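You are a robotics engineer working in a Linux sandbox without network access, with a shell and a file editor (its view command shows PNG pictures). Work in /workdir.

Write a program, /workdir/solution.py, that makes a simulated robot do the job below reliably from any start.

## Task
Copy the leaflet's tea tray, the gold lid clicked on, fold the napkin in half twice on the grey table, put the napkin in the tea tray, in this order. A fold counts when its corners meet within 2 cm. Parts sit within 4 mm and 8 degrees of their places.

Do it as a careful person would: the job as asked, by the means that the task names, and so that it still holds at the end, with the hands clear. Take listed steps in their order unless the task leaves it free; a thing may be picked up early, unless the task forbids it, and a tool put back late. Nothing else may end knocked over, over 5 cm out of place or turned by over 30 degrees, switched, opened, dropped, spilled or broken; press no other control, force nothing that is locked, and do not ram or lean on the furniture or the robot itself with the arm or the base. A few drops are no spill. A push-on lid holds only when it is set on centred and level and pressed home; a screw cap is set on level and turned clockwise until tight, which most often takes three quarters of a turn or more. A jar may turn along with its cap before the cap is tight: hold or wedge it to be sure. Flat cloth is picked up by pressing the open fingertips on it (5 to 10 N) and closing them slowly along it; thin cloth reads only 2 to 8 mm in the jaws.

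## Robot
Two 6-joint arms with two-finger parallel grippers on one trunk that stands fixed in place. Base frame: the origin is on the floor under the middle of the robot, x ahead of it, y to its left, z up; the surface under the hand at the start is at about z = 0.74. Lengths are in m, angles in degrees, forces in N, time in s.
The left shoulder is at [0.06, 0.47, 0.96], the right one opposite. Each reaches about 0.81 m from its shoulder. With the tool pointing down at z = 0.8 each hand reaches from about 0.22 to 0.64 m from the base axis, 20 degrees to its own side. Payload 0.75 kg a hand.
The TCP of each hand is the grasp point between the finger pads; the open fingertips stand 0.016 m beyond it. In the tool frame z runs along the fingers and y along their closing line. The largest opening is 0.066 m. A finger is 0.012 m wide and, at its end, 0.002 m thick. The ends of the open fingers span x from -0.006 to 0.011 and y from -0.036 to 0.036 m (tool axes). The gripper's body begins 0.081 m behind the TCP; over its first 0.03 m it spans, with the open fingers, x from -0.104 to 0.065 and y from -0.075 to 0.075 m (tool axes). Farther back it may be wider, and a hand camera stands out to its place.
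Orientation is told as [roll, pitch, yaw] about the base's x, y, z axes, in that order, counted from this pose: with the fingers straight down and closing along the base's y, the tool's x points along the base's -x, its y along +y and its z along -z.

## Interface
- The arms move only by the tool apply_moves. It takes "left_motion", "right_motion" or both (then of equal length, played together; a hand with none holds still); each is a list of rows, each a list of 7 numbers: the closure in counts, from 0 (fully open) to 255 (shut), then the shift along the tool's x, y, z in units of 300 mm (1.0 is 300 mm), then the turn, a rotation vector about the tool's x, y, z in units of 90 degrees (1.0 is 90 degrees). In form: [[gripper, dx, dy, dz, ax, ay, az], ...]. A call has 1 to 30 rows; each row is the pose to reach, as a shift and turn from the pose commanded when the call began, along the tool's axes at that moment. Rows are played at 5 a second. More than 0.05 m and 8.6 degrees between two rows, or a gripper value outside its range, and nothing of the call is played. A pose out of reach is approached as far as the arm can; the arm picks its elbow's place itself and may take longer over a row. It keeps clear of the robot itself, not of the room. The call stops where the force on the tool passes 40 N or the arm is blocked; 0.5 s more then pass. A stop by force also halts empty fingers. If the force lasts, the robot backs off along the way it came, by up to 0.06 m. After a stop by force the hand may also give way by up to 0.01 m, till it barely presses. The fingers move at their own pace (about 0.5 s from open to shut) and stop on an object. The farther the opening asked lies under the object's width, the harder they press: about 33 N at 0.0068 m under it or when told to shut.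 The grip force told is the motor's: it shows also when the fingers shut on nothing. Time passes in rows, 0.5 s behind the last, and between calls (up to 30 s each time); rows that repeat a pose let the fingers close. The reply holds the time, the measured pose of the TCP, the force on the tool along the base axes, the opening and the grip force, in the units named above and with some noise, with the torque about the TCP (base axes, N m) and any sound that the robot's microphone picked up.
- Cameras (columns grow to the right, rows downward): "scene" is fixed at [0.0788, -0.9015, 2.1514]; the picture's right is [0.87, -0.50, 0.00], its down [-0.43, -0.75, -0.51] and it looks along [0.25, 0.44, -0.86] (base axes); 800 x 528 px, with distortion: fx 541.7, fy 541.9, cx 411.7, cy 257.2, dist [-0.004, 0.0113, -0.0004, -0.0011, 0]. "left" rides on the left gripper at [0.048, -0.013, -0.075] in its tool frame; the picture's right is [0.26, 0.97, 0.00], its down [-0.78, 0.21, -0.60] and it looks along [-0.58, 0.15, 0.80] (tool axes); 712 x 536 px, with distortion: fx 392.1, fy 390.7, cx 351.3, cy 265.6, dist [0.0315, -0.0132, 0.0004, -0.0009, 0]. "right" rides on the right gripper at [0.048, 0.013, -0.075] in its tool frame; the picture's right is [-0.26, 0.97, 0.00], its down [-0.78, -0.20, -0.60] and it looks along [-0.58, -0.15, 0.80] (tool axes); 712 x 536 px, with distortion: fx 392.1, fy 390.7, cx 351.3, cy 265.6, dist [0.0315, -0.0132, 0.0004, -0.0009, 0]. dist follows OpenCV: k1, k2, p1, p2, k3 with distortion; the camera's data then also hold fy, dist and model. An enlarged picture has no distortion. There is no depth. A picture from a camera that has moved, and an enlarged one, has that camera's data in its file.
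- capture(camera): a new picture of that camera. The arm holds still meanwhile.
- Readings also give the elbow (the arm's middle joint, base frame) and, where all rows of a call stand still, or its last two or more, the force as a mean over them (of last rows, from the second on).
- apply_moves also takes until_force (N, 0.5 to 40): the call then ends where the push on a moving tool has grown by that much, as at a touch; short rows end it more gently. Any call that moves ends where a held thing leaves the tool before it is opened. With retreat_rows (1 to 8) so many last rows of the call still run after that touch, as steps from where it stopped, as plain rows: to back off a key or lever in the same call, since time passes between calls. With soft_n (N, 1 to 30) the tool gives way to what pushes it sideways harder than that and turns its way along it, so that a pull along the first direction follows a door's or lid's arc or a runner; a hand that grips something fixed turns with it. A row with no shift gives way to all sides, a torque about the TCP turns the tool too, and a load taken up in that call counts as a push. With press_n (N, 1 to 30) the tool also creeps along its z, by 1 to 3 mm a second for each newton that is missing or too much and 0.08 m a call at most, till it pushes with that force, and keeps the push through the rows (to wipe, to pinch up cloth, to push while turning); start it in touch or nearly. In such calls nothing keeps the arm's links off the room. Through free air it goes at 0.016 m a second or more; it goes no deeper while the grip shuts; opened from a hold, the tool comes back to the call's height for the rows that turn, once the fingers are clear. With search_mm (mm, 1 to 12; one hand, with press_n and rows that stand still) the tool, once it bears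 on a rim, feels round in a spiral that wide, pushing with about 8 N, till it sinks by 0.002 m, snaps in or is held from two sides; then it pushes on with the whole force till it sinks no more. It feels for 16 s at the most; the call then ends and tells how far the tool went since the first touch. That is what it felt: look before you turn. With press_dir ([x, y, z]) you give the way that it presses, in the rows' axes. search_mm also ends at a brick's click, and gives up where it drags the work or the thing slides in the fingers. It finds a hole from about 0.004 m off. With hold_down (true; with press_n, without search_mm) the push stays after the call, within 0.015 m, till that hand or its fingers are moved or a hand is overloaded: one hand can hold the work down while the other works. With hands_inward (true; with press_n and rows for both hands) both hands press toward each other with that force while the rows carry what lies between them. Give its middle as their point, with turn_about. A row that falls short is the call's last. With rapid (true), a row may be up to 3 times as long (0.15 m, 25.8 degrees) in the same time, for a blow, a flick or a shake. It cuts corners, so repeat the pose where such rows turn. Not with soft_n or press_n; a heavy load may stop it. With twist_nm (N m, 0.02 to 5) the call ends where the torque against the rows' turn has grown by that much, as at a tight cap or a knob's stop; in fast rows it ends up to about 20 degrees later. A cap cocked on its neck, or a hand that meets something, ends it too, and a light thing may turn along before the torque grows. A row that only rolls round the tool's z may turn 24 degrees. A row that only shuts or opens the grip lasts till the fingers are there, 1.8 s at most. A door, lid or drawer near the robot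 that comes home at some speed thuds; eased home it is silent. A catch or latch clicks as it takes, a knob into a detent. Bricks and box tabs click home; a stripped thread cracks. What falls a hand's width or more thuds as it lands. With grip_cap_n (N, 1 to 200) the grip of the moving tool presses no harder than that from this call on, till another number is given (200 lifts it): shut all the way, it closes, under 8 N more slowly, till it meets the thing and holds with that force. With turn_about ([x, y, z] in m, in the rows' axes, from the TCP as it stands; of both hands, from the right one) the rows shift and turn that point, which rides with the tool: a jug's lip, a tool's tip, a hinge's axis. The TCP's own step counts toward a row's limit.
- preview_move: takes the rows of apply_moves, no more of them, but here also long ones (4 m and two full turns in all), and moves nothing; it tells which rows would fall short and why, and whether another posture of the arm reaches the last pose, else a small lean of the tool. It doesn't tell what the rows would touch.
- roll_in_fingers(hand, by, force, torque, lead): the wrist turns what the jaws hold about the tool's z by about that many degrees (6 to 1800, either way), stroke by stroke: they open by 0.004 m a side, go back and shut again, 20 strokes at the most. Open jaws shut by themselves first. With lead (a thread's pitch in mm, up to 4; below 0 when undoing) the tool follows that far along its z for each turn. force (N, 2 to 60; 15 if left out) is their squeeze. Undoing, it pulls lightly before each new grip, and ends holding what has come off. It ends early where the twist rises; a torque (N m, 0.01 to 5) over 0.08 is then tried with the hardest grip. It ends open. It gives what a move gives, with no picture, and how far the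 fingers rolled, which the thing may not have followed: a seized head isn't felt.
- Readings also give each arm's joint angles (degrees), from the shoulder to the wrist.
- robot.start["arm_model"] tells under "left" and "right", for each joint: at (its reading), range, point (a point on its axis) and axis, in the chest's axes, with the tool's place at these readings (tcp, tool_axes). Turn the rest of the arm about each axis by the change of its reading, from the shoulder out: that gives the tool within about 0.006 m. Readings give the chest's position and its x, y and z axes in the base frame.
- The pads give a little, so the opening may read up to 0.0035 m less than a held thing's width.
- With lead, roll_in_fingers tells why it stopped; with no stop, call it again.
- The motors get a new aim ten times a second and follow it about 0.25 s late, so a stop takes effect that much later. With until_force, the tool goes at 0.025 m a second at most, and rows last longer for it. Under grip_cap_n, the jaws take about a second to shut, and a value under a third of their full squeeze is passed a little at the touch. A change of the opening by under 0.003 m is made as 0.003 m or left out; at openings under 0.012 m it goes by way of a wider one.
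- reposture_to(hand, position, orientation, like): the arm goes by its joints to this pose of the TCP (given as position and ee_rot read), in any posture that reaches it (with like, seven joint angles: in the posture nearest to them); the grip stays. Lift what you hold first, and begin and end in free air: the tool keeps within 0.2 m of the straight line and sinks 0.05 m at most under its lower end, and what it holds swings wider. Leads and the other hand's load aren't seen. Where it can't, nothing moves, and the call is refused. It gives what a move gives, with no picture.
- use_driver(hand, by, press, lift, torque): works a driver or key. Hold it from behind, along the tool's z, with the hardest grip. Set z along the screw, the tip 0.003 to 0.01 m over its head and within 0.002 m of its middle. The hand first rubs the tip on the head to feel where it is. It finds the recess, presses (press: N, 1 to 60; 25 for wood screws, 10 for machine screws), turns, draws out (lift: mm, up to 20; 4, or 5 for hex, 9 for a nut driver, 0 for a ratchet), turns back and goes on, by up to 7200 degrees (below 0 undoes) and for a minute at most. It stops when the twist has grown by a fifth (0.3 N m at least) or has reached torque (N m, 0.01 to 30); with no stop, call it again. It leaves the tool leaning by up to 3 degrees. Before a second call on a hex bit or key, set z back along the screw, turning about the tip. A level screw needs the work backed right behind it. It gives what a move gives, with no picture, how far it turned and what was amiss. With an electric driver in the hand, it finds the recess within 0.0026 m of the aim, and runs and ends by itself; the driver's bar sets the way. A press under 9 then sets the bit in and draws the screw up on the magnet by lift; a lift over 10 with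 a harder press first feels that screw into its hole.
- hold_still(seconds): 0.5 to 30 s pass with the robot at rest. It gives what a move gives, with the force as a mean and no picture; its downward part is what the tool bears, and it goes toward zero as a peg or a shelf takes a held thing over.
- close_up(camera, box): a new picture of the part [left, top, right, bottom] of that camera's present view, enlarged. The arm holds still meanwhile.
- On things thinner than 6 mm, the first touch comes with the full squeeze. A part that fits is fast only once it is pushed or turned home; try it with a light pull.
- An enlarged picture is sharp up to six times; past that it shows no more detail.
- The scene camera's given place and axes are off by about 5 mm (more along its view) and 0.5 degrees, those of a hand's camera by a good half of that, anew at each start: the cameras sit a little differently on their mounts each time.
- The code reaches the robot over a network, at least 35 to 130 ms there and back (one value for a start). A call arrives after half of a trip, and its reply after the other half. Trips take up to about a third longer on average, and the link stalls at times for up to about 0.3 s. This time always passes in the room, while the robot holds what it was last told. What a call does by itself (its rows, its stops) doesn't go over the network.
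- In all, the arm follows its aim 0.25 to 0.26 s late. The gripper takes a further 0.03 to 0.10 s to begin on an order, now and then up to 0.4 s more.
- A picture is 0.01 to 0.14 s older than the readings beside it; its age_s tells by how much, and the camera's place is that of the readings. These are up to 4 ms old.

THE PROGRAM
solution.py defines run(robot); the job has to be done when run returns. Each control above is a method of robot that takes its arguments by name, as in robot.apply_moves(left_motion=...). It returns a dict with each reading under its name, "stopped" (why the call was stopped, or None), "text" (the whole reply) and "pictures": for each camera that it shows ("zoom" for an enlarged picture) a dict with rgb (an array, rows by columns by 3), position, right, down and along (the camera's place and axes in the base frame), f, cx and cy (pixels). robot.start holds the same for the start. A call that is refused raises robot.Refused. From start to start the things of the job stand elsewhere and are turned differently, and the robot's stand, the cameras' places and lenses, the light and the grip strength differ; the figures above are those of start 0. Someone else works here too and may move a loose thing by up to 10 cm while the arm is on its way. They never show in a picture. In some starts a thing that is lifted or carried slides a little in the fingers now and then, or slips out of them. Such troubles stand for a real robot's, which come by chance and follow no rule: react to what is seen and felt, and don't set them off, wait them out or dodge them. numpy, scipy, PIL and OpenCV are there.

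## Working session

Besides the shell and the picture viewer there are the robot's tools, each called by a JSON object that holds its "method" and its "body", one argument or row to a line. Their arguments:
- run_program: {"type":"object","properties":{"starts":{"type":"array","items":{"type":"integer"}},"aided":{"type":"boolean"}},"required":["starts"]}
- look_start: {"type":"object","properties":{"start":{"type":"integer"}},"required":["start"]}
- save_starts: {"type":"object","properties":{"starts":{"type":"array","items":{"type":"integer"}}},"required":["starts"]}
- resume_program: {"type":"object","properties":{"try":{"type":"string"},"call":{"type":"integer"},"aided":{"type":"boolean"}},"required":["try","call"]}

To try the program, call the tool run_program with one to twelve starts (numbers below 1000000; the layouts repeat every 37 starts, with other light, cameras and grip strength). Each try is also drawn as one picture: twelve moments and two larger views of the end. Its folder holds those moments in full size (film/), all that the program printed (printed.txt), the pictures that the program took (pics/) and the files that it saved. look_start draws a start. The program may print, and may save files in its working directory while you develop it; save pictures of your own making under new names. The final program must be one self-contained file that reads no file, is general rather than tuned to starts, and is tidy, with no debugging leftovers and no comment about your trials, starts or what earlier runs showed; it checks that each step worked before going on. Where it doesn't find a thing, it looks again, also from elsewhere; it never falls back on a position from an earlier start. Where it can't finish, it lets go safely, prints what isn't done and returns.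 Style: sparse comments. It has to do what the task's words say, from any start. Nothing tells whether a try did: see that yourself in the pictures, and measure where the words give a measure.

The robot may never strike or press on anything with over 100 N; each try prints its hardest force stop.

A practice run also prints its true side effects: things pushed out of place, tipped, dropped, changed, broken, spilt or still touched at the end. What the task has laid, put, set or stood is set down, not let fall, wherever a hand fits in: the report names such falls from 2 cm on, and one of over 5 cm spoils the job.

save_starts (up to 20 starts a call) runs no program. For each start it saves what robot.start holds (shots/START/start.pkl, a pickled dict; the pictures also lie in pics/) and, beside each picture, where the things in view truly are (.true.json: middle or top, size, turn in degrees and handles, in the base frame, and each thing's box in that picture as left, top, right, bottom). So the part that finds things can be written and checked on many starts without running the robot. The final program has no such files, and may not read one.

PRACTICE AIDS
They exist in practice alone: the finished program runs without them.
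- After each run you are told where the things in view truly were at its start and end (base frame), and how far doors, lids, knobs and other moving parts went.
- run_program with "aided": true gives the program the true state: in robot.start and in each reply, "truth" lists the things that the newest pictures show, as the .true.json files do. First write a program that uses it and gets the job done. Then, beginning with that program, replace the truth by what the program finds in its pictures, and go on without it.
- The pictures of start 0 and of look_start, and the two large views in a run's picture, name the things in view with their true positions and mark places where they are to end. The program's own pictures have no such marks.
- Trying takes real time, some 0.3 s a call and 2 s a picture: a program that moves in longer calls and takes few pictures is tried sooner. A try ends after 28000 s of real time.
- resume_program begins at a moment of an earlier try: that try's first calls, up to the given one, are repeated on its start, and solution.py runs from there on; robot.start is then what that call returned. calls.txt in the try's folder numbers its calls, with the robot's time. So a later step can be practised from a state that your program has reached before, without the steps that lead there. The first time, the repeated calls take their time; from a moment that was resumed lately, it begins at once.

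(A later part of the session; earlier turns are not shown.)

```bash
cd /workdir && cat src/a_kin.py src/c_arm.py src/e_cloth.py
```

```text
import cv2
import numpy as np
from scipy.optimize import least_squares
from scipy.spatial.transform import Rotation

UP = np.array([0.0, 0.0, 1.0])
DOWN_AXES = np.diag([-1.0, 1.0, -1.0])
SHOULDER = {"left": np.array([0.06, 0.47, 0.96]), "right": np.array([0.06, -0.47, 0.96])}
UPPER_ARM, FOREARM, HAND = np.array([0.0595, 0.0, 0.3]), 0.3, 0.2
JOINT_LOW = np.radians([-170, -100, 14, -170, 8, -170])
JOINT_HIGH = np.radians([170, 68, 172, 170, 122, 170])
REACH, FULL_OPENING = 0.598, 0.066
BIAS_SPREAD = 0.03


class Trouble(Exception):
    """A step did not work."""


def norm(v):
    return np.linalg.norm(v, axis=-1)


def unit(v):
    return v / (norm(v)[..., None] + 1e-12)


def at(xy, z):
    return np.array([xy[0], xy[1], z])


def cross(a, b):
    return a[..., 0] * b[..., 1] - a[..., 1] * b[..., 0]


def compose(outer, inner):
    return outer[0] + outer[1] @ inner[0], outer[1] @ inner[1]


def relative(frame, pose):
    return frame[1].T @ (pose[0] - frame[0]), frame[1].T @ pose[1]


def swing(a, b):
    """The shortest turn that takes direction a to b."""
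    normal = np.cross(a, b)
    return turn(unit(normal if norm(normal) > 1e-9 else np.array([1.0, 0, 0])) * np.arctan2(norm(normal), a @ b))


def axes_about(axis):
    return swing(UP, axis)


def turn(vector):
    return cv2.Rodrigues(np.asarray(vector, float))[0]


def turn_vector(matrix):
    return Rotation.from_matrix(matrix).as_rotvec()


def about_y(a):
    return turn([0, a, 0])


def about_z(a):
    return turn([0, 0, a])


def hand_axes(heading, lean=0.0, spin=0.0):
    """Tool axes with the fingers leaning from straight down toward the heading (degrees)."""
    a, b, c = np.radians([heading, lean, spin])
    return about_z(a) @ about_y(-b) @ about_z(c) @ DOWN_AXES


def forward(side, q):
    upper = about_z(q[0]) @ about_y(q[1])
    fore = upper @ about_y(q[2])
    axes = fore @ about_z(q[3]) @ about_y(q[4]) @ about_z(q[5])
    return SHOULDER[side] + upper @ UPPER_ARM + FOREARM * fore[:, 2] + HAND * axes[:, 2], axes


def joint_axes(side, q):
    """A point on each joint's axis, and the axes."""
    frames = [about_z(q[0])]
    for about, angle in zip((about_y, about_y, about_z, about_y, about_z), q[1:]):
        frames.append(frames[-1] @ about(angle))
    elbow = SHOULDER[side] + frames[1] @ UPPER_ARM
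    wrist = elbow + FOREARM * frames[2][:, 2]
    return np.array([SHOULDER[side]] * 2 + [elbow] * 2 + [wrist] * 2), np.array([f[:, i] for f, i in zip(frames, (2, 1, 1, 2, 1, 2))])


def inverse(side, place, axes):
    wrist = place - HAND * axes[:, 2] - SHOULDER[side]
    span, upper, crook = norm(wrist), norm(UPPER_ARM), np.arctan2(UPPER_ARM[0], UPPER_ARM[2])
    rise = np.arccos(np.clip((upper ** 2 + span ** 2 - FOREARM ** 2) / (2 * upper * span), -1, 1))
    bend = np.arccos(np.clip((span ** 2 - upper ** 2 - FOREARM ** 2) / (2 * upper * FOREARM), -1, 1))
    q = [np.arctan2(wrist[1], wrist[0]), np.arctan2(norm(wrist[:2]), wrist[2]) - rise - crook, bend + crook]
    m = (about_z(q[0]) @ about_y(q[1] + q[2])).T @ axes
    return np.array(q + [np.arctan2(m[1, 2], m[0, 2]), np.arccos(np.clip(m[2, 2], -1, 1)), np.arctan2(m[2, 1], -m[2, 0])])


def joint_slack(q):
    """How far each joint's aim lies from the joint under gravity, and the half width of its friction band."""
    upper, fore, hand = np.sin([q[1] + 0.196, q[1] + q[2], q[1] + q[2] + q[4]])
    shoulder = 0.92 * upper + 0.6 * fore + 0.14 * hand
    sag = [0, -shoulder, -0.6 * fore - 0.1 * hand, 0, -0.4 * hand, 0]
    band = [0.26, 0.1 + 0.57 * abs(shoulder), 0.52, 0.2, 0.2, 0.35]
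    return np.radians(sag), np.radians(band)


def hand_points(opening):
    """Points on the outside of the fingers, the camera and the gripper's body, in the tool frame."""
    points = []
    for s in (0, 0.006, 0.012, 0.02, 0.03, 0.04, 0.052, 0.065, 0.08):
        for x in np.linspace(-0.0012 - 0.36 * s, 0.0086 + 0.205 * s, 3):
            points += [(x, side * (opening / 2 + y), 0.015 - s) for side in (1, -1) for y in (0.1 * s, 0.0023 + 0.42 * s)]
    points += [(x, y, -0.07) for x in (0.035, 0.05, 0.065) for y in (-0.03, -0.01, 0.01, 0.03)]
    points += [(x, y, -0.081) for x in np.linspace(-0.104, 0.03, 7) for y in np.linspace(-0.075, 0.075, 7)]
    points += [(0.065, y, z) for y in np.linspace(-0.06, 0.06, 5) for z in (-0.081, -0.11, -0.14)]
    return np.array(points)


def body_points(kind):
    a, z = (g.ravel() for g in np.meshgrid(np.linspace(0, 2 * np.pi, 12, endpoint=False), np.linspace(0, kind.height, 4)))
    return np.c_[kind.radius * np.cos(a), kind.radius * np.sin(a), z]


class Arm:
    """One arm, moved in calibrated coordinates, with its joints' sag and friction fed forward."""

    STILL = np.radians([0.025, 0.025, 0.035, 0.08, 0.08, 0.25])

    def __init__(self, robot, readings, side):
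        self.robot, self.readings, self.side = robot, readings, side
        self.shoulder, self.outward = SHOULDER[side], 1 if side == "left" else -1
        s = self.outward
        sight = np.array([[0.256 * s, 0.967, 0], [-0.7755, 0.205 * s, -0.597], [-0.577, 0.153 * s, 0.802]]).T
        self.camera = np.array([0.048, -0.013 * s, -0.075]), turn(turn_vector(sight))
        self.bias = np.zeros(6)
        self.greys, self.grey = [], np.array([145.0, 150.0, 150.0])
        self.grip, self.held = 0.0, None
        self.aim, self.synced = None, False
        self.guess_aim()

    def read(self, name):
        return self.readings[f"{self.side}_{name}"]

    def joints(self):
        axes = Rotation.from_euler("xyz", self.read("ee_rot"), degrees=True).as_matrix() @ DOWN_AXES
        return inverse(self.side, np.array(self.read("position")), axes)

    def pose(self):
        return forward(self.side, self.joints() + self.bias)

    def bearing(self, place):
        return np.degrees(np.arctan2(place[1] - self.shoulder[1], place[0] - self.shoulder[0]))

    def span(self, place, axes):
        return norm(place - HAND * axes[:, 2] - self.shoulder)

    def reaches(self, place, axes, margin=0.0):
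        if self.span(place, axes) > REACH - margin:
            return False
        q = inverse(self.side, place, axes)
        return bool(np.all(q > JOINT_LOW + 8 * margin) and np.all(q < JOINT_HIGH - 8 * margin))

    def drawn_in(self, place, axes):
        """The pose, pulled toward the shoulder if it is out of reach."""
        wrist = place - HAND * axes[:, 2] - self.shoulder
        room = np.sqrt(max((REACH - 0.001) ** 2 - wrist[2] ** 2, 0))
        return place - at(unit(wrist[:2]), 0) * max(norm(wrist[:2]) - room, 0), axes

    def note(self, reply):
        self.readings.update(reply)
        return reply

    def look(self):
        view = View(self.robot.capture(camera=self.side)["pictures"][self.side], self)
        view.note_grey()
        return view

    def guess_aim(self):
        q = self.joints()
        self.aim, self.synced = q + joint_slack(q)[0], False

    def resync(self):
        """Makes the commanded pose known again; only in free air."""
        if self.synced:
            return
        self.guess_aim()
        place, axes = forward(self.side, self.aim)
        angles = Rotation.from_matrix(axes @ DOWN_AXES).as_euler("xyz", degrees=True)
        try:
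            self.note(self.robot.reposture_to(hand=self.side, position=place.tolist(), orientation=angles.tolist(),
                                              like=self.read("joint angles")))
            self.synced = True
        except self.robot.Refused:
            pass

    def line(self, stops, step=0.036, start=None):
        """Poses along straight lines through the stops, one a row, slowing down at each stop."""
        place, axes = start or self.pose()
        poses = []
        for i, (goal, goal_axes) in enumerate(stops):
            rotation = turn_vector(goal_axes @ axes.T)
            count = int(np.ceil(max(norm(goal - place) / step, np.degrees(norm(rotation)) / 6.5) + 1e-6))
            shares = np.arange(1, count + 1) / count
            if norm(goal - place) / count > (0.004 if i == len(stops) - 1 else 0.016):
                shares = np.r_[0.35 / count, shares[:-1], 1 - 0.4 / count, 1 - 0.1 / count, 1]
            poses += [self.drawn_in(place + s * (goal - place), turn(s * rotation) @ axes) for s in shares]
            place, axes = goal, goal_axes
        return poses

    def aims_for(self, poses, trim=False):
        q = self.joints()
        sag, band = joint_slack(q)
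        lead = self.aim - q - sag
        excess = (lead - np.clip(lead, -band, band)) * trim
        aims, anchor, lead = [], q, np.zeros(6)
        for place, axes in poses:
            goal = inverse(self.side, place, axes) - self.bias
            moving = abs(goal - anchor) > self.STILL
            lead = np.where(moving, np.sign(goal - anchor), lead)
            anchor = np.where(moving, goal, anchor)
            sag, band = joint_slack(goal)
            aims.append(goal + sag + band * lead + excess * (excess * lead > 0))
        return aims

    def row_for(self, aim):
        shift, axes = relative(forward(self.side, self.aim), forward(self.side, aim))
        return [self.grip, *(shift / 0.3).tolist(), *(turn_vector(axes) / (np.pi / 2)).tolist()]

    def move(self, *stops, step=0.036, **options):
        return play({self: self.aims_for(self.line(stops, step))}, **options)

    def settle(self, place, axes, within=0.0007, tries=4):
        for _ in range(tries):
            if norm(self.pose()[0] - place) < within and norm(turn_vector(axes @ self.pose()[1].T)) < 0.012:
                break
            play({self: self.aims_for(self.line([(place, axes)], 0.012), trim=True)})

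    def relax(self):
        """Stops pressing on whatever the hand touches."""
        q = self.joints()
        return play({self: [q + joint_slack(q)[0]]})

    def open_to(self, opening):
        self.grip = float(np.clip(255 * (1 - opening / FULL_OPENING), 0, 255))

    def set_opening(self, opening, **options):
        self.open_to(opening)
        return play({self: [self.aim]}, **options)

    def feel(self, rows, **options):
        """Plays rows under force control, after which the commanded pose is no longer known."""
        reply = self.note(self.robot.apply_moves(**{f"{self.side}_motion": rows}, **options))
        self.guess_aim()
        return reply


def play(plans, **options):
    """Plays joint aims, a row each, for one arm or both."""
    arms = list(plans)
    steps = [np.array([arm.aim for arm in arms])]
    for i in range(max(len(aims) for aims in plans.values())):
        last, aims = steps[-1], np.array([plans[arm][min(i, len(plans[arm]) - 1)] for arm in arms])
        changes = [relative(forward(arm.side, a), forward(arm.side, b)) for arm, a, b in zip(arms, last, aims)]
        count = 1 + int(max(abs(aims - last).max() / 0.3, *(max(norm(shift) / 0.047, norm(turn_vector(axes)) / 0.14) for shift, axes in changes)))
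        steps += [last + (aims - last) * (k + 1) / count for k in range(count)]
    for begin in range(1, len(steps), 30):
        part = steps[begin:begin + 30]
        rows = {f"{arm.side}_motion": [arm.row_for(aims[i]) for aims in part] for i, arm in enumerate(arms)}
        reply = arms[0].note(arms[0].robot.apply_moves(**rows, **options))
        for arm, aim in zip(arms, part[-1]):
            arm.aim = aim
            if reply["stopped"]:
                arm.guess_aim()
        if reply["stopped"]:
            break
    return reply


CLOTH_Z, CELL = TABLE_Z + 0.002, 0.002
CLOTH_AREA = (0.12, -0.68), (0.82, 0.42)


class Outline:
    """The napkin's outline on the table, gathered from pictures."""

    def __init__(self, bench):
        self.bench, self.votes, self.points = bench, 0, None
        self.rim, self.unseen = np.zeros((0, 2)), np.zeros((0, 2))

    def add(self, view, z=CLOTH_Z):
        self.points, colours, shown = view.from_above(z, *CLOTH_AREA, CELL)
        tones = np.log((colours + 5) / (view.arm.grey + 5))
        cloth = (tones[..., 0] - tones[..., 2] > 0.5) & (tones[..., 0] - tones[..., 1] > 0.1)
        tray = self.bench.tray
        rays = unit(view.eye - self.points)
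        on_tray = [np.all(abs((self.points + rays * lift / rays[..., 2:] - tray.place) @ tray.axes[:, :2]) < TRAY_HALF + 0.004, 2)
                   for lift in (0, TRAY_HEIGHT)]
        cloth &= ~on_tray[0] & ~on_tray[1]
        shown &= rays[..., 2] > 0.5
        self.votes = self.votes + np.where(cloth, 1, -1) * shown * (rays[..., 2] / norm(view.eye - self.points)) ** 3
        blobs = cv2.morphologyEx((self.votes > 0).astype(np.uint8), cv2.MORPH_OPEN, np.ones((3, 3)))
        contours = cv2.findContours(blobs, cv2.RETR_EXTERNAL, cv2.CHAIN_APPROX_NONE)[0]
        contours = [c for c in contours if self.points[c[:, 0, 1], c[:, 0, 0], 0].min() < 0.62]
        if contours:
            columns, rows = max(contours, key=cv2.contourArea)[:, 0].T
            self.rim = self.points[rows, columns, :2]
            self.unseen = self.rim[cv2.dilate((self.votes == 0).astype(np.uint8), np.ones((5, 5)))[rows, columns] > 0]

    def corners(self):
        """Near right, far right, far left and near left."""
        angle = np.radians((cv2.minAreaRect(self.rim.astype(np.float32))[2] + 45) % 90 - 45)
        diagonals = box_corners((-1, -1), (1, 1)) @ about_z(angle)[:2, :2].T
        return self.rim[np.argmax(self.rim @ diagonals.T, 0)]


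class Napkin:
    def __init__(self, bench):
        self.bench, self.left, self.right = bench, bench.left, bench.right

    def survey(self, points):
        """Looks at the given points, then wherever the outline is still unseen."""
        outline, points = Outline(self.bench), list(points)
        for _ in range(8):
            if not points:
                if len(outline.rim) and len(outline.unseen) < 6:
                    return outline
                near = (norm(outline.unseen[:, None] - outline.unseen) < 0.08).sum(1)
                points = [outline.unseen[np.argmax(near)]] if len(near) else [np.random.uniform((0.3, -0.2), (0.6, 0.2))]
            point = at(points.pop(0), CLOTH_Z)
            arm, other = self.bench.arms[::1 if point[1] > 0 else -1]
            self.bench.park(other)
            arm.open_to(FULL_OPENING)
            poses = (self.bench.view_pose(arm, point, distance, swivel) for distance in (0.36, 0.25) for swivel in (0, 30, -30))
            self.bench.travel(arm, next(pose for pose in poses if pose))
            outline.add(arm.look())
        raise Trouble("the napkin was not found")

    def see_corner(self, arm, corner, outward):
        """The corner's place, from a close look."""
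        outline = Outline(self.bench)
        outline.add(arm.look())
        near = outline.rim[norm(outline.rim - corner) < 0.05]
        if len(near):
            found = near[np.argmax(near @ outward)]
            if norm(found - corner) < 0.04 and not np.any(norm(outline.unseen - found) < 0.008):
                return found
        return None

    def pinch(self, arm, point, axes, opening=0.05, force=7):
        """Presses the open fingertips on the cloth and closes them slowly."""
        tips = at(point, CLOTH_Z + 0.007) - axes @ PINCH
        arm.open_to(opening)
        arm.move((tips + 0.02 * UP, axes), (tips, axes), step=0.015)
        arm.settle(tips, axes, 0.002, 2)
        rows = [[grip] + [0] * 6 for grip in np.r_[[arm.grip] * 7, np.linspace(arm.grip, 255, 14), 255, 255].tolist()]
        arm.grip = 255.0
        arm.feel(rows, press_n=force, press_dir=(axes.T @ -UP).tolist())
        return arm.read("opening")
```

```bash
cd /workdir && cat src/b_see.py src/d_job.py
```

```text
class Kind:
    """A round part. In mm: its profile (radius, height), its rings (radius, height, dip toward the eye) and the height
    of the fingertips on it. Then the limits of its top's looks, as View.looks gives them."""

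    def __init__(self, name, profile, rings, grasp, looks):
        self.name, self.looks = name, np.array(looks)
        self.radii, self.heights = np.array(profile).T / 1000
        self.rings = np.array(rings) / 1000
        self.height, self.radius = self.heights[-1], self.radii.max()
        self.grasp = grasp / 1000
        self.width = 2 * self.radius_at(self.grasp + np.arange(0, 0.012, 0.001)).max()

    def radius_at(self, heights):
        return np.interp(heights, self.heights, self.radii)

    def depth(self, place, axis, points):
        """How deep points lie in the part; below 0 outside it."""
        offsets = points - place
        z = offsets @ axis
        r = np.sqrt(np.maximum((offsets ** 2).sum(-1) - z ** 2, 0))
        return np.minimum(self.radius_at(z) - r, np.minimum(z, self.height - z))

    def hides(self, place, axis, points, eye, margin):
        rays = unit(eye - points)
        nearest = ((place + axis * self.height / 2 - points) * rays).sum(-1)
        steps = np.clip(nearest[:, None] + np.linspace(-0.045, 0.045, 46), 0.001, norm(eye - points)[:, None])
        return self.depth(place, axis, points[:, None] + steps[..., None] * rays[:, None]).max(1) > -margin

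    def edges(self, place, axes, eye):
        axis = axes[:, 2]
        height = (eye - place) @ axis
        out = eye - place - height * axis
        u = unit(out)
        v = np.cross(axis, u)
        a = np.linspace(0, 2 * np.pi, 48, endpoint=False)[:, None]
        points = [r * (np.cos(a) * u + np.sin(a) * v) + (z - sag * np.cos(a)) * axis for r, z, sag in self.rings]
        tangents = [np.cos(a) * v - np.sin(a) * u] * len(points)
        z = np.arange(0.003, self.height - 0.003, 0.0002)
        r, slope = self.radius_at(z), (self.radius_at(z + 0.002) - self.radius_at(z - 0.002)) / 0.004
        cosine = np.clip((r + slope * (height - z)) / (norm(out) + 1e-9), -1, 1)
        run = np.cumsum(np.hypot(r * np.gradient(np.arccos(cosine)), 0.0002 * norm(unit(eye - place) @ axes[:, :2]))) // 0.003
        keep = (np.diff(run, prepend=0) > 0) & (abs(cosine) < 1) & (abs(slope) < 0.42)
        z, r, slope, cosine = (x[keep, None] for x in (z, r, slope, cosine))
        for side in (1, -1):
            outward = cosine * u + side * np.sqrt(1 - cosine ** 2) * v
            points.append(r * outward + z * axis)
            tangents.append(axis + slope * outward)
        points, tangents = place + np.vstack(points), np.vstack(tangents)
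        seen = ~self.hides(place, axis, points, eye, -0.0007)
        return points[seen], tangents[seen]


CUP = Kind("cup", [(20, 0), (21, 1), (21.5, 12), (23.3, 20), (26.6, 31), (27, 40), (26.9, 53), (26, 54)],
           [(27, 53.5, 0), (23.8, 53.6, 0.1), (21.1, 0.7, -0.4)],
           34, [(-0.35, 0), (-0.35, -0.06), (-1.3, 0.1), (-2.2, -0.5)])
POT = Kind("honey pot", [(20, 0), (20.9, 1), (21.2, 12), (22.7, 18), (25.8, 32), (25.1, 45), (19.5, 63), (20.7, 74), (20.3, 75)],
           [(20.9, 74.3, 0.1), (17.8, 74.7, 0.6), (20.5, 0.7, -0.4)],
           31, [(0.01, 0.15), (-0.17, -0.01), (-1.2, 0.45), (-2.2, -0.5)])
CADDY = Kind("caddy", [(25, 0), (25, 56), (23.3, 56.1), (23.3, 66), (22.5, 67)],
             [(23, 66, -0.6), (20.4, 67.2, 0.3), (24.9, 56, 0.3), (24.9, 0.4, -0.4)],
             38, [(0.15, 0.4), (-0.45, -0.18), (-1.7, -0.6), (-2.2, 0)])
GOLD_LID = Kind("gold lid", [(26, 0), (25.9, 15), (25, 16)],
                [(25, 15.8, 0), (25.8, 0.2, 0.2)],
                7.5, [(-0.05, 0.4), (-1.2, -0.2), (-0.6, 0.9), (-0.5, 0.2)])
POT_LID = Kind("pot lid", [(14, 0), (14, 6.9), (22.5, 7), (22.5, 9.5), (7.1, 12.5), (7.5, 19), (7.9, 26), (5, 29)],
               [(22.8, 8.4, 0.5)],
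               16, [(-0.1, 0.12), (-0.1, 0.09), (0.14, 0.9), (-0.55, 0.15)])
STRAINER = Kind("strainer", [(16.5, 0), (22.5, 25.9), (28.5, 26), (28.5, 29)],
                [(28.4, 28.9, 0), (21.6, 29, 0), (16, 0.3, -0.3)],
                21, [(-0.04, 0.12), (-0.045, 0.09), (-0.85, 0.2), (-1.15, 0.05)])
PARTS = [CUP, CUP, STRAINER, POT, CADDY, POT_LID, GOLD_LID]

TABLE_Z, TRAY_HEIGHT, SOCKET_DEPTH = 0.74, 0.018, 0.012
TRAY_TINT = np.array([0.7, 0.6, -0.5])
TRAY_HALF = np.array([0.16, 0.15])
BASIN = np.array([[-0.153, -0.143], [0.066, 0.143]])
SOCKETS = np.array([[0.113, 0.105, 0.0225], [0.113, 0.035, 0.0225], [0.113, -0.035, 0.0225], [0.113, -0.105, 0.026]])


def box_corners(low, high):
    return np.array([[low[0], low[1]], [high[0], low[1]], [high[0], high[1]], [low[0], high[1]]])


def tray_edges(place, axes, eye):
    """The tray's outline, basin and sockets, each running with the bright wood on its left."""
    eye = axes.T @ (eye - place)
    points, tangents = [], []
    for corners, outer in ((box_corners(-TRAY_HALF, TRAY_HALF), True), (box_corners(*BASIN)[::-1], False)):
        for a, b in zip(corners, np.roll(corners, -1, 0)):
            side_shows = outer and cross(b - a, eye[:2] - a) < 0
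            line = a + np.linspace(0.02, 0.98, 56)[:, None] * (b - a)
            points.append(np.c_[line, np.full(56, 0 if side_shows else TRAY_HEIGHT)])
            tangents.append(np.tile(at(unit(b - a), 0), (56, 1)))
    a = np.linspace(0, 2 * np.pi, 40, endpoint=False)
    for x, y, r in SOCKETS:
        points.append(np.c_[x + r * np.cos(a), y + r * np.sin(a), 0 * a + TRAY_HEIGHT])
        tangents.append(np.c_[np.sin(a), -np.cos(a), 0 * a])
    return place + np.vstack(points) @ axes.T, np.vstack(tangents) @ axes.T


def finger_edges(opening):
    """The fingers' outline in the tool frame, running with the finger on its right."""
    tip_back, tip_front = np.array([-1.23, -0.1, 15]), np.array([8.55, -0.1, 15])
    lines = [(tip_back, tip_front, 8, 0.15, 0.85), ([8.55, 2.27, 15], [15.73, 17.03, -20], 20, 0.04, 0.75),
             ([-17.39, 4.37, -30], tip_back, 24, 0, 0.96)]
    points, tangents = [], []
    for side in (1, -1):
        for a, b, count, begin, end in lines:
            a, b = ((np.array(p) / 1000 + [0, opening / 2, 0]) * [1, side, 1] for p in (a, b))
            points.append(a + np.linspace(begin, end, count)[:, None] * (b - a))
            tangents.append(np.tile(unit(b - a) * side, (count, 1)))
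    return np.vstack(points), np.vstack(tangents)


class Fit:
    """Where a model's edges lie in a picture, and what share of them was found there."""

    def __init__(self, place, axes, share=0.0, count=0, in_view=0.0):
        self.place, self.axes, self.share, self.count, self.in_view = place, axes, share, count, in_view
        self.axis = axes[:, 2]


class View:
    """A picture of a hand's camera, without its distortion, placed by the arm's calibration."""

    FINGER = np.array([[-1.2, -0.1, 15], [8.6, -0.1, 15], [8.6, 2.3, 15], [14.5, 14.5, -14], [21, 29, -40], [5, 45, -60],
                       [-28.2, 7.4, -60]]) / 1000

    def __init__(self, picture, arm):
        self.arm, self.joints, self.opening = arm, arm.joints(), arm.read("opening")
        self.f, self.centre = picture["f"], np.array([picture["cx"], picture["cy"]])
        lens = np.array([[self.f, 0, picture["cx"]], [0, self.f, picture["cy"]], [0, 0, 1]])
        given = lens * [[1, 1, 1], [1, picture.get("fy", self.f) / self.f, 1], [1, 1, 1]]
        size = picture["rgb"].shape[1::-1]
        maps = cv2.initUndistortRectifyMap(given, np.array(picture.get("dist", [0] * 5), float), None, lens, size, cv2.CV_32FC1)
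        rgb = cv2.remap(picture["rgb"], *maps, cv2.INTER_CUBIC, borderMode=cv2.BORDER_REPLICATE)
        self.rgb = cv2.GaussianBlur(rgb.astype(np.float32), (0, 0), 0.8)
        self.update()

    def update(self):
        self.tool = forward(self.arm.side, self.joints + self.arm.bias)
        self.eye, self.axes = compose(self.tool, self.arm.camera)
        hidden = np.zeros(self.rgb.shape[:2], np.uint8)
        for side in (1, -1):
            corners = (self.FINGER + [0, self.opening / 2, 0]) * [1, side, 1]
            cv2.fillPoly(hidden, [np.round(self.project(self.tool[0] + corners @ self.tool[1].T)).astype(np.int32)], 1)
        self.clear = cv2.dilate(hidden, np.ones((9, 9), np.uint8)) == 0
        self.clear[:3] = self.clear[-3:] = self.clear[:, :3] = self.clear[:, -3:] = False

    def project(self, points):
        local = (points - self.eye) @ self.axes
        return np.clip(local[..., :2] / np.maximum(local[..., 2:], 0.003) * self.f + self.centre, -9000, 9000)

    def sample(self, pixels):
        flat = pixels.reshape(len(pixels), -1, 2).astype(np.float32)
        return cv2.remap(self.rgb, flat, None, cv2.INTER_LINEAR, borderMode=cv2.BORDER_REPLICATE).reshape(*pixels.shape[:-1], 3)

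    def shows(self, pixels):
        spots = np.clip(np.round(pixels).astype(int), 0, np.array(self.clear.shape[::-1]) - 1)
        return self.clear[spots[..., 1], spots[..., 0]]

    def unhidden(self, points, things, margin=0.002):
        seen = self.shows(self.project(points))
        for thing in things:
            if seen.any():
                seen[seen] = ~thing.kind.hides(thing.place, thing.axis, points[seen], self.eye, margin)
        return seen

    def steps_across(self, pixels, normals, reach, tint):
        """Edge strength (0 to 1) at half-pixel steps along the normals, and each peak's exact offset."""
        offsets = np.arange(-2 * reach - 3, 2 * reach + 4) / 2
        spots = pixels[:, None] + offsets[:, None] * normals[:, None]
        along = normals[:, None, ::-1] * [1, -1]
        before, after = self.sample(spots - 1.5 * along), self.sample(spots + 1.5 * along)
        colours = (before + after + self.sample(spots)) / 3
        change = colours[:, 4:] - colours[:, :-4]
        size = norm(change) if tint is None else np.maximum(change @ tint, 0)
        left, middle, right = size[:, :-2], size[:, 1:-1], size[:, 2:]
        peak = (middle >= left) & (middle > right) & self.shows(spots[:, 3:-3])
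        contrast = np.maximum(middle - 0.8 * norm(after - before)[:, 3:-3], 0) / (colours[:, 3:-3].mean(2) + 60)
        exact = offsets[3:-3] + 0.25 * (left - right) / np.minimum(left - 2 * middle + right, -1e-6)
        return peak * contrast ** 2 / (contrast ** 2 + 0.045 ** 2), exact

    def fit(self, edges, place, axes, spread, things=(), tint=None, pivot=0.0):
        """Lays a model's edges on the picture's: a random search within the spread (3 shifts, 3 turns), then least squares."""
        spread, change = np.array(spread, float), np.zeros(6)
        middle = place + pivot * axes[:, 2]
        draws = np.random.default_rng(0).normal(size=(2500, 6)) * spread
        draws[0] = 0
        for scale in (1, 0.5, 0.25, 0.1, 0, 0, 0, 0):
            rotation = turn(change[3:])
            fit = Fit(middle + change[:3] + rotation @ (place - middle), rotation @ axes)
            points, tangents = edges(fit.place, fit.axes, self.eye)
            seen = self.unhidden(points, things)
            if seen.sum() < 12:
                return fit
            points, tangents = points[seen], tangents[seen]
            pixels = self.project(points)
            normals = unit(self.project(points + 1e-4 * tangents) - pixels)[:, ::-1] * [1, -1]
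            moves = [*np.eye(3), *(np.cross(e, points - middle - change[:3]) for e in np.eye(3))]
            slopes = np.array([((self.project(points + 1e-5 * m) - pixels) * normals).sum(1) for m in moves]).T / 1e-5
            if scale:
                shifts = (scale * draws @ slopes.T).astype(np.float32)
                reach = int(min(2.5 * shifts.std(0).max(), 90)) + 3
                strength = self.steps_across(pixels, normals, reach, tint)[0]
                slack = max(0.22 * shifts.std(), 0.7)
                soft = strength.copy()
                for k in range(1, int(4 * slack) + 1):
                    near = strength * np.exp(-(k / 2 / slack) ** 2 / 2)
                    soft[:, k:] = np.maximum(soft[:, k:], near[:, :-k])
                    soft[:, :-k] = np.maximum(soft[:, :-k], near[:, k:])
                soft[:, [0, -1]] = 0
                scores = soft[np.arange(len(points)), np.clip(np.round(2 * (shifts + reach)).astype(int), 0, 4 * reach)].mean(1)
                change += scale * draws[np.argmax(scores - 0.006 * (((change + scale * draws) / (spread + 1e-9)) ** 2).sum(1))]
            else:
                strength, exact = self.steps_across(pixels, normals, 3, tint)
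                best = np.arange(len(points)), np.argmax(strength * np.exp(-(np.arange(-6, 7) / 5) ** 2), 1)
                strength, misses = strength[best], np.clip(exact[best], -4, 4)
                weights = 0.5 * strength / (1 + (misses / 0.8) ** 2)
                prior = np.diag(1 / (spread + 1e-6) ** 2)
                change += np.linalg.solve(slopes.T * weights @ slopes + prior, slopes.T @ (weights * misses) - prior @ change)
        fit.share, fit.count, fit.in_view = np.mean(strength * np.exp(-(misses / 1.5) ** 2)), len(points), seen.mean()
        return fit

    def fit_part(self, kind, place, axis, spread, things=()):
        return self.fit(kind.edges, place, axes_about(axis), spread, things, pivot=kind.rings[0][1])

    def fit_tray(self, place, axes, spread, things=()):
        return self.fit(tray_edges, place, axes, spread, things, TRAY_TINT)

    def fit_camera(self):
        """The camera's pose in the tool frame, from where the open fingers lie in the picture."""
        points, tangents = finger_edges(self.opening)
        self.clear[3:-3, 3:-3] = True
        fit = self.fit(lambda place, axes, eye: (place + points @ axes.T, tangents @ axes.T), *self.tool,
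                       [0.003] * 3 + [0.004] * 3, tint=np.full(3, 0.6), pivot=-0.075)
        return relative((fit.place, fit.axes), (self.eye, self.axes)), fit.share

    def from_above(self, z, low, high, cell):
        """The picture laid on a level plane: the plane's points, their colours and which of them show."""
        x, y = np.meshgrid(np.arange(low[0], high[0], cell), np.arange(low[1], high[1], cell))
        points = np.dstack([x, y, np.full_like(x, z)])
        pixels = self.project(points)
        return points, self.sample(pixels), self.shows(pixels)

    def likely_places(self, outlines, z, low, high, cell, blur, count):
        """Where on a level plane the picture's edges best follow one of the outlines (points and tangents about 0)."""
        border = max(abs(points).max() for points, _ in outlines) + cell
        points, colours, shown = self.from_above(z, np.subtract(low, border), np.add(high, border), cell)
        gy, gx = np.gradient(np.log(colours + 40), axis=(0, 1))
        energy = (gx ** 2 + gy ** 2).sum(2) + 0.025 ** 2
        fields = [cv2.GaussianBlur(f / energy * shown, (0, 0), blur / cell) for f in ((gy ** 2 - gx ** 2).sum(2), -2 * (gx * gy).sum(2))]
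        half, scores = int(border / cell) + 1, []
        for outline, tangents in outlines:
            columns, rows = (np.round(outline[:, :2] / cell).astype(int) + half).T
< truncated lines 258-518 >
...5, 0, 35)]
        poses = [pose for pose in poses if pose]
        view = arm.look() if not hasattr(arm, "view") else arm.view
        arm.view = view
        room = cv2.distanceTransform(view.clear.astype(np.uint8), cv2.DIST_L2, 3)
        shown = []
        for pose in poses:
            eye, axes = compose(pose, arm.camera)
            local = (cells - eye) @ axes
            spots = np.clip(local[:, :2] / np.maximum(local[:, 2:], 0.01) * view.f + view.centre, 0, np.array(room.shape[::-1]) - 1).astype(int)
            steep = unit(eye - cells)[:, 2]
            shown.append((room[spots[:, 1], spots[:, 0]] > 0.03 * view.f / norm(local)) * np.clip(3 * steep - 1.6, 0, 0.9))
        for _ in range(10):
            if found() or not poses:
                break
            gains = np.array(shown) @ need
            best = int(np.argmax(gains))
            if gains[best] < 4:
                break
            need *= 1 - shown.pop(best)
            self.travel(arm, poses.pop(best))
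            self.notice(arm.look(), low, high)
        return found()

    def find_tray(self):
        arm = self.right
        for point in ((0.45, -0.38), (0.5, -0.28), (0.5, -0.5), (0.38, -0.2), (0.58, -0.4)):
            self.travel(arm, self.view_pose(arm, at(point, TABLE_Z), 0.38))
            view = arm.look()
            fit = view.find_tray(self.doubt(arm))
            if fit and fit.share > 0.6 and fit.count > 200:
                self.tray.seen(view, fit)
                self.calibrate()
                break
        else:
            raise Trouble("the tray was not found")
        for offset, distance, swivel in (((0.08, -0.06), 0.22, -30), ((0.08, 0.09), 0.2, 25)):
            pose = self.view_pose(arm, self.tray.place + self.tray.axes @ at(offset, TRAY_HEIGHT), distance, swivel)
            if pose:
                self.travel(arm, pose)
                self.see_tray(arm.look(), 2)

    def see_tray(self, view, slack=1.0):
        things = self.obstacles() + ([view.arm.held.seen_from(view.tool)] if view.arm.held else [])
        mark = self.tray.axes.T @ (view.tool[0] - self.tray.place) * [1, 1, 0]

        def edges(place, axes, eye):
            return tray_edges(place - axes @ mark, axes, eye)

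        spread = np.array([0.003, 0.003, 0.002, 0.008, 0.008, 0.01]) * slack
        fit = view.fit(edges, self.tray.place + self.tray.axes @ mark, self.tray.axes, spread, things, TRAY_TINT)
        fit.place = fit.place - fit.axes @ mark
        if fit.share < 0.45 or fit.count < 30:
            return None
        if fit.count > 100:
            self.tray.seen(view, fit)
            self.calibrate()
        return fit

    @staticmethod
    def grasp_pose(kind, place, heading, lean):
        axes = hand_axes(heading, lean)
        return place + max(kind.grasp, 0.003 + 0.006 * abs(np.sin(np.radians(lean)))) * UP - axes @ PINCH, axes

    def grasp_costs(self, arm, kind, place, lean, opening, things):
        """For each heading at which the hand can hold the part at that place: (cost, heading)."""
        points, costs = hand_points(opening), []
        for swivel in range(-120, 121, 10):
            tool, axes = self.grasp_pose(kind, place, arm.bearing(place) + swivel, lean)
            if arm.reaches(tool, axes, 0.008) and arm.reaches(tool + 0.04 * UP, axes, 0.004):
                hand = tool + points @ axes.T
                room = clearance(np.vstack([hand, hand + 0.025 * UP, hand - 0.03 * axes[:, 2]]), things)
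                if room > 0.001 and hand[points[:, 2] < 0, 2].min() > TABLE_Z + 0.008:
                    tight = max(0.016 - room, 0) / 0.003
                    straight = max(0.45 - inverse(arm.side, tool, axes)[4], 0) / 0.1
                    stretch = max(arm.span(tool, axes) - 0.57, 0) / 0.015
                    costs.append((tight ** 2 + straight ** 2 + stretch ** 2 + (swivel / 60) ** 2, arm.bearing(place) + swivel))
        return costs

    def plan(self, arm, thing, goals):
        """The lean and headings with which the arm takes the part and sets it on one of the goals (place, cost)."""
        kind, things, best = thing.kind, self.obstacles(thing), None
        for lean in (0, 5, 10, 15, 20, 25, 30, 35, 40, 45, 50):
            if best and best[0] < (lean / 14) ** 2:
                break
            takes = self.grasp_costs(arm, kind, thing.place, lean, min(kind.width + 0.02, FULL_OPENING), things)
            for place, cost in goals if takes else ():
                near = [other for other in things if norm((other.place - place)[:2]) > 0.01]
                for put, heading in self.grasp_costs(arm, kind, place, lean, kind.width + 0.006, near):
                    total = (lean / 14) ** 2 + min(takes)[0] + cost + put
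                    if best is None or total < best[0]:
                        best = total, lean, min(takes)[1], place, heading
        return best and best[1:]

    def spots(self, arm, thing):
        """Free places between the arms where a part can wait for the other hand, with their costs."""
        other, spots = self.arms[arm is self.left], []
        for x in (0.36, 0.39, 0.42, 0.46):
            for y in (-0.06, -0.03, 0.0, 0.03):
                place = np.array([x, y, TABLE_Z])
                room = clearance(place[None] + 0.005 * UP, self.obstacles(thing))
                inside = self.napkin_depth(place)
                if room > 0.07 and abs(inside) > 0.035:
                    stretch = max(norm((place - other.shoulder)[:2]) - 0.55, 0) / 0.025
                    spots.append((place + 0.0015 * (inside > 0) * UP, stretch ** 2 + max(0.13 - room, 0) * 30))
        return spots

    def napkin_depth(self, place):
        corners = self.napkin
        return min(cross(unit(b - a), place[:2] - a) for a, b in zip(corners, np.roll(corners, -1, 0)))

    def see_held(self, view, slack=1.0):
        held = view.arm.held
        guess = held.seen_from(view.tool)
        fit = view.fit_part(held.kind, guess.place, guess.axis, np.array([0.002, 0.002, 0.002, 0.04, 0.04, 0]) * slack)
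        if fit.share < 0.5 and slack < 2:
            return self.see_held(view, 3)
        if fit.share > 0.4:
            held.local = relative(view.tool, (fit.place, fit.axes))
        LOG(f"   held {held.kind.name} share {fit.share:.2f} n {fit.count} at {np.round(held.local[0] * 1000, 1)} tilt {np.round(np.degrees(fit.axis[:2]), 1)}")
        return fit.share > 0.4

    def take(self, arm, thing, goals):
        """Picks the part up, and returns the goal and the hand's axes for setting it down."""
        kind = thing.kind
        arm.open_to(FULL_OPENING)
        for _ in range(4):
            plan = self.plan(arm, thing, goals)
            if not plan:
                raise Trouble(f"the {arm.side} hand cannot get at the {kind.name}")
            lean, heading, goal, goal_heading = plan
            tool, axes = self.grasp_pose(kind, thing.place, heading, lean)
            back = max(kind.height - kind.grasp + 0.022, 0.04)
            above = back * UP - 0.03 * at(axes[:, 2], 0) - 0.012 * axes[:, 0]
            self.travel(arm, arm.drawn_in(tool + above, axes))
            arm.resync()
            view = arm.look()
            expected = thing.place
            seen = self.notice(view, expected[:2] - 0.13, expected[:2] + 0.13)
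            same = [other for other in seen if other.kind is kind and (other is thing or thing not in self.loose)]
            if not same:
                self.loose = [other for other in self.loose if other is not thing]
                raise Trouble(f"the {kind.name} is not where it was")
            thing = same[0]
            LOG(f"  take {kind.name} {arm.side} lean {lean} heading {heading:.0f} off {np.round((thing.last_seen()[0] - expected) * 1000, 1)}")
            if norm((thing.place - expected)[:2]) < 0.012:
                break
        else:
            raise Trouble(f"the {kind.name} does not stay put")
        place = thing.last_seen()[0]
        tool, axes = self.grasp_pose(kind, place, heading, lean)
        arm.open_to(kind.width + 0.02)
        over = tool + (kind.height - kind.grasp + 0.005) * UP
        arm.move((over, axes), step=0.015)
        arm.settle(over, axes, 0.0015, 2)
        arm.move((tool, axes), step=0.012)
        arm.settle(tool, axes, 0.0012, 2)
        LOG(f"   miss {np.round(axes.T @ (arm.pose()[0] - tool) * 1000, 1)}")
        local = relative(arm.pose(), (place, np.eye(3)))
        arm.set_opening(0)
        self.loose.remove(thing)
        LOG(f"   opening {arm.read('opening')} force {arm.read('finger_force')}")
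        if abs(arm.read("opening") + 0.0015 - kind.width) > 0.005:
            arm.set_opening(kind.width + 0.02)
            arm.move((tool + above, axes), step=0.015)
            raise Trouble(f"the grasp missed the {kind.name}")
        arm.held = Held(kind, (local[0] - [0, (local[0] + local[1][:, 2] * kind.grasp)[1], 0], local[1]))
        arm.move((tool + 0.015 * UP, axes), step=0.01)
        self.check_hold(arm)
        return goal, hand_axes(goal_heading, lean)

    def let_go(self, arm, extra):
        """Opens a little, and lifts the hand clear of the part."""
        kind, (place, axes) = arm.held.kind, arm.pose()
        arm.relax()
        arm.set_opening(kind.width + extra)
        arm.held = None
        arm.move((place + (kind.height - kind.grasp + 0.008) * UP, axes), step=0.012)
        arm.open_to(FULL_OPENING)
        arm.move((place + max(kind.height - kind.grasp + 0.03, 0.045) * UP - 0.03 * at(axes[:, 2], 0) - 0.012 * axes[:, 0], axes))
        arm.resync()

    def set_down(self, arm, place, axes):
        held = arm.held
        tool, axes = held.tool_for(place, UP, axes)
        self.travel(arm, (tool + 0.016 * UP, axes))
        self.see_held(arm.look())
        tool, axes = held.tool_for(place, UP, axes)
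        arm.move((tool + 0.006 * UP, axes), (tool - 0.005 * UP, axes), step=0.004)
        self.check_hold(arm)
        LOG(f"   set down {np.round((arm.pose()[0] - tool) * 1000, 1)} F {arm.read('wrist_force')}")
        thing = Thing(held.kind)
        thing.place = at(held.seen_from(arm.pose()).place, TABLE_Z)
        self.let_go(arm, 0.014)
        self.loose.append(thing)
        self.landmarks.append(thing)
        self.notice(arm.look(), place[:2] - 0.05, place[:2] + 0.05)

    def seat(self, arm, seat, drop, axes):
        """Sets the held part into its seat, given in the tray's frame, which it enters by drop."""
        held, tray = arm.held, (self.tray.place, self.tray.axes)
        tool, axes = held.tool_for(tray[0] + tray[1] @ seat, UP, axes)
        self.travel(arm, (tool + (drop + 0.014) * UP, axes))
        for gap in (0.005, 0.003, 0.003):
            view = arm.look()
            self.see_held(view)
            fit = self.see_tray(view)
            LOG(f"   tray {fit and (round(fit.share, 2), fit.count, np.round((fit.place + fit.axes @ seat - tray[0] - tray[1] @ seat) * 1000, 1))}")
            if fit:
                local = relative(view.tool, (fit.place, fit.axes))
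                tray = compose(arm.pose(), local)
            tool, axes = held.tool_for(tray[0] + tray[1] @ seat, UP, axes)
            miss = held.seen_from(arm.pose()).place - tray[0] - tray[1] @ seat
            LOG(f"   over seat {np.round(miss * 1000, 1)}")
            if gap < 0.005 and norm(miss[:2]) < 0.001:
                break
            arm.settle(tool + (drop + gap) * UP, axes, 0.0006)
            self.check_hold(arm)
        arm.move((tool - 0.004 * UP, axes), step=0.003)
        self.check_hold(arm)
        LOG(f"   seated {np.round((arm.pose()[0] - tool) * 1000, 1)} F {arm.read('wrist_force')}")
        if arm.pose()[0][2] - tool[2] > drop / 2:
            reply = arm.feel([[arm.grip] + [0] * 6] * 3, press_n=10, search_mm=4, press_dir=(axes.T @ -UP).tolist())
            LOG(f"   searched {np.round((arm.pose()[0] - tool) * 1000, 1)} {reply['stopped']} | {reply['text'][-300:]}")
        if held.kind is GOLD_LID:
            reply = arm.feel([[arm.grip] + [0] * 6] * 10, press_n=26, press_dir=(axes.T @ -UP).tolist())
            LOG(f"   pressed {np.round((arm.pose()[0] - tool) * 1000, 1)} {reply['stopped']} | {reply['text'][-300:]}")
        self.let_go(arm, 0.008)
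        thing = Thing(held.kind, TABLE_Z + seat[2])
        thing.place = self.tray.place + self.tray.axes @ seat
        self.placed.append(thing)
        view = arm.look()
        fit = view.fit_part(held.kind, tray[0] + tray[1] @ seat, UP, [0.002, 0.002, 0.003, 0.05, 0.05, 0], self.obstacles(thing) if held.kind in (CUP, POT, CADDY) else ())
        tray = self.see_tray(view)
        if tray:
            top = tray.axes.T @ (fit.place + fit.axes @ thing.mark - tray.place) - thing.mark
            LOG(f"   after share {fit.share:.2f} off {np.round((top - seat) * 1000, 1)} tilt {np.round(np.degrees(tray.axes.T @ fit.axis)[:2], 1)}")
            thing.seat = at(top, seat[2])
        else:
            thing.seat = seat
        return thing

    def install(self, kind, seat, drop):
        for _ in range(6):
            try:
                def found():
                    return [thing for thing in self.loose if thing.kind is kind]
                if not found() and not self.search(self.left, *PARTS_AREA, found):
                    raise Trouble(f"the {kind.name} was not found")
                thing = min(found(), key=lambda thing: thing.place[1])
                goals = [(self.tray.place + self.tray.axes @ seat, 0)]
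                if norm((thing.place - self.right.shoulder)[:2]) < 0.64 and self.plan(self.right, thing, goals):
                    self.park(self.left)
                    return self.seat(self.right, seat, drop, self.take(self.right, thing, goals)[1])
                self.park(self.right)
                self.set_down(self.left, *self.take(self.left, thing, self.spots(self.left, thing)))
            except Trouble as trouble:
                print(trouble)
        raise Trouble(f"the {kind.name} is not in its place")

    def lay_tray(self):
        floor = TRAY_HEIGHT - SOCKET_DEPTH
        cup = self.install(CUP, at(SOCKETS[0], floor), SOCKET_DEPTH)
        self.install(CUP, at(SOCKETS[1], floor), SOCKET_DEPTH)
        self.install(STRAINER, cup.seat + 0.028 * UP, 0.026)
        pot = self.install(POT, at(SOCKETS[2], floor), SOCKET_DEPTH)
        caddy = self.install(CADDY, at(SOCKETS[3], floor), SOCKET_DEPTH)
        self.install(POT_LID, pot.seat + 0.068 * UP, 0.007)
        self.install(GOLD_LID, caddy.seat + 0.056 * UP, 0.011)

    def begin(self, start):
        for arm in self.arms:
            camera, share = View(start["pictures"][arm.side], arm).fit_camera()
            if share > 0.6:
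                arm.camera = camera
            arm.view = View(start["pictures"][arm.side], arm)
            arm.resync()
        self.find_tray()
        self.search(self.left, *PARTS_AREA, lambda: len(self.loose) == len(PARTS) and self.doubt(self.left) < 0.03)
```

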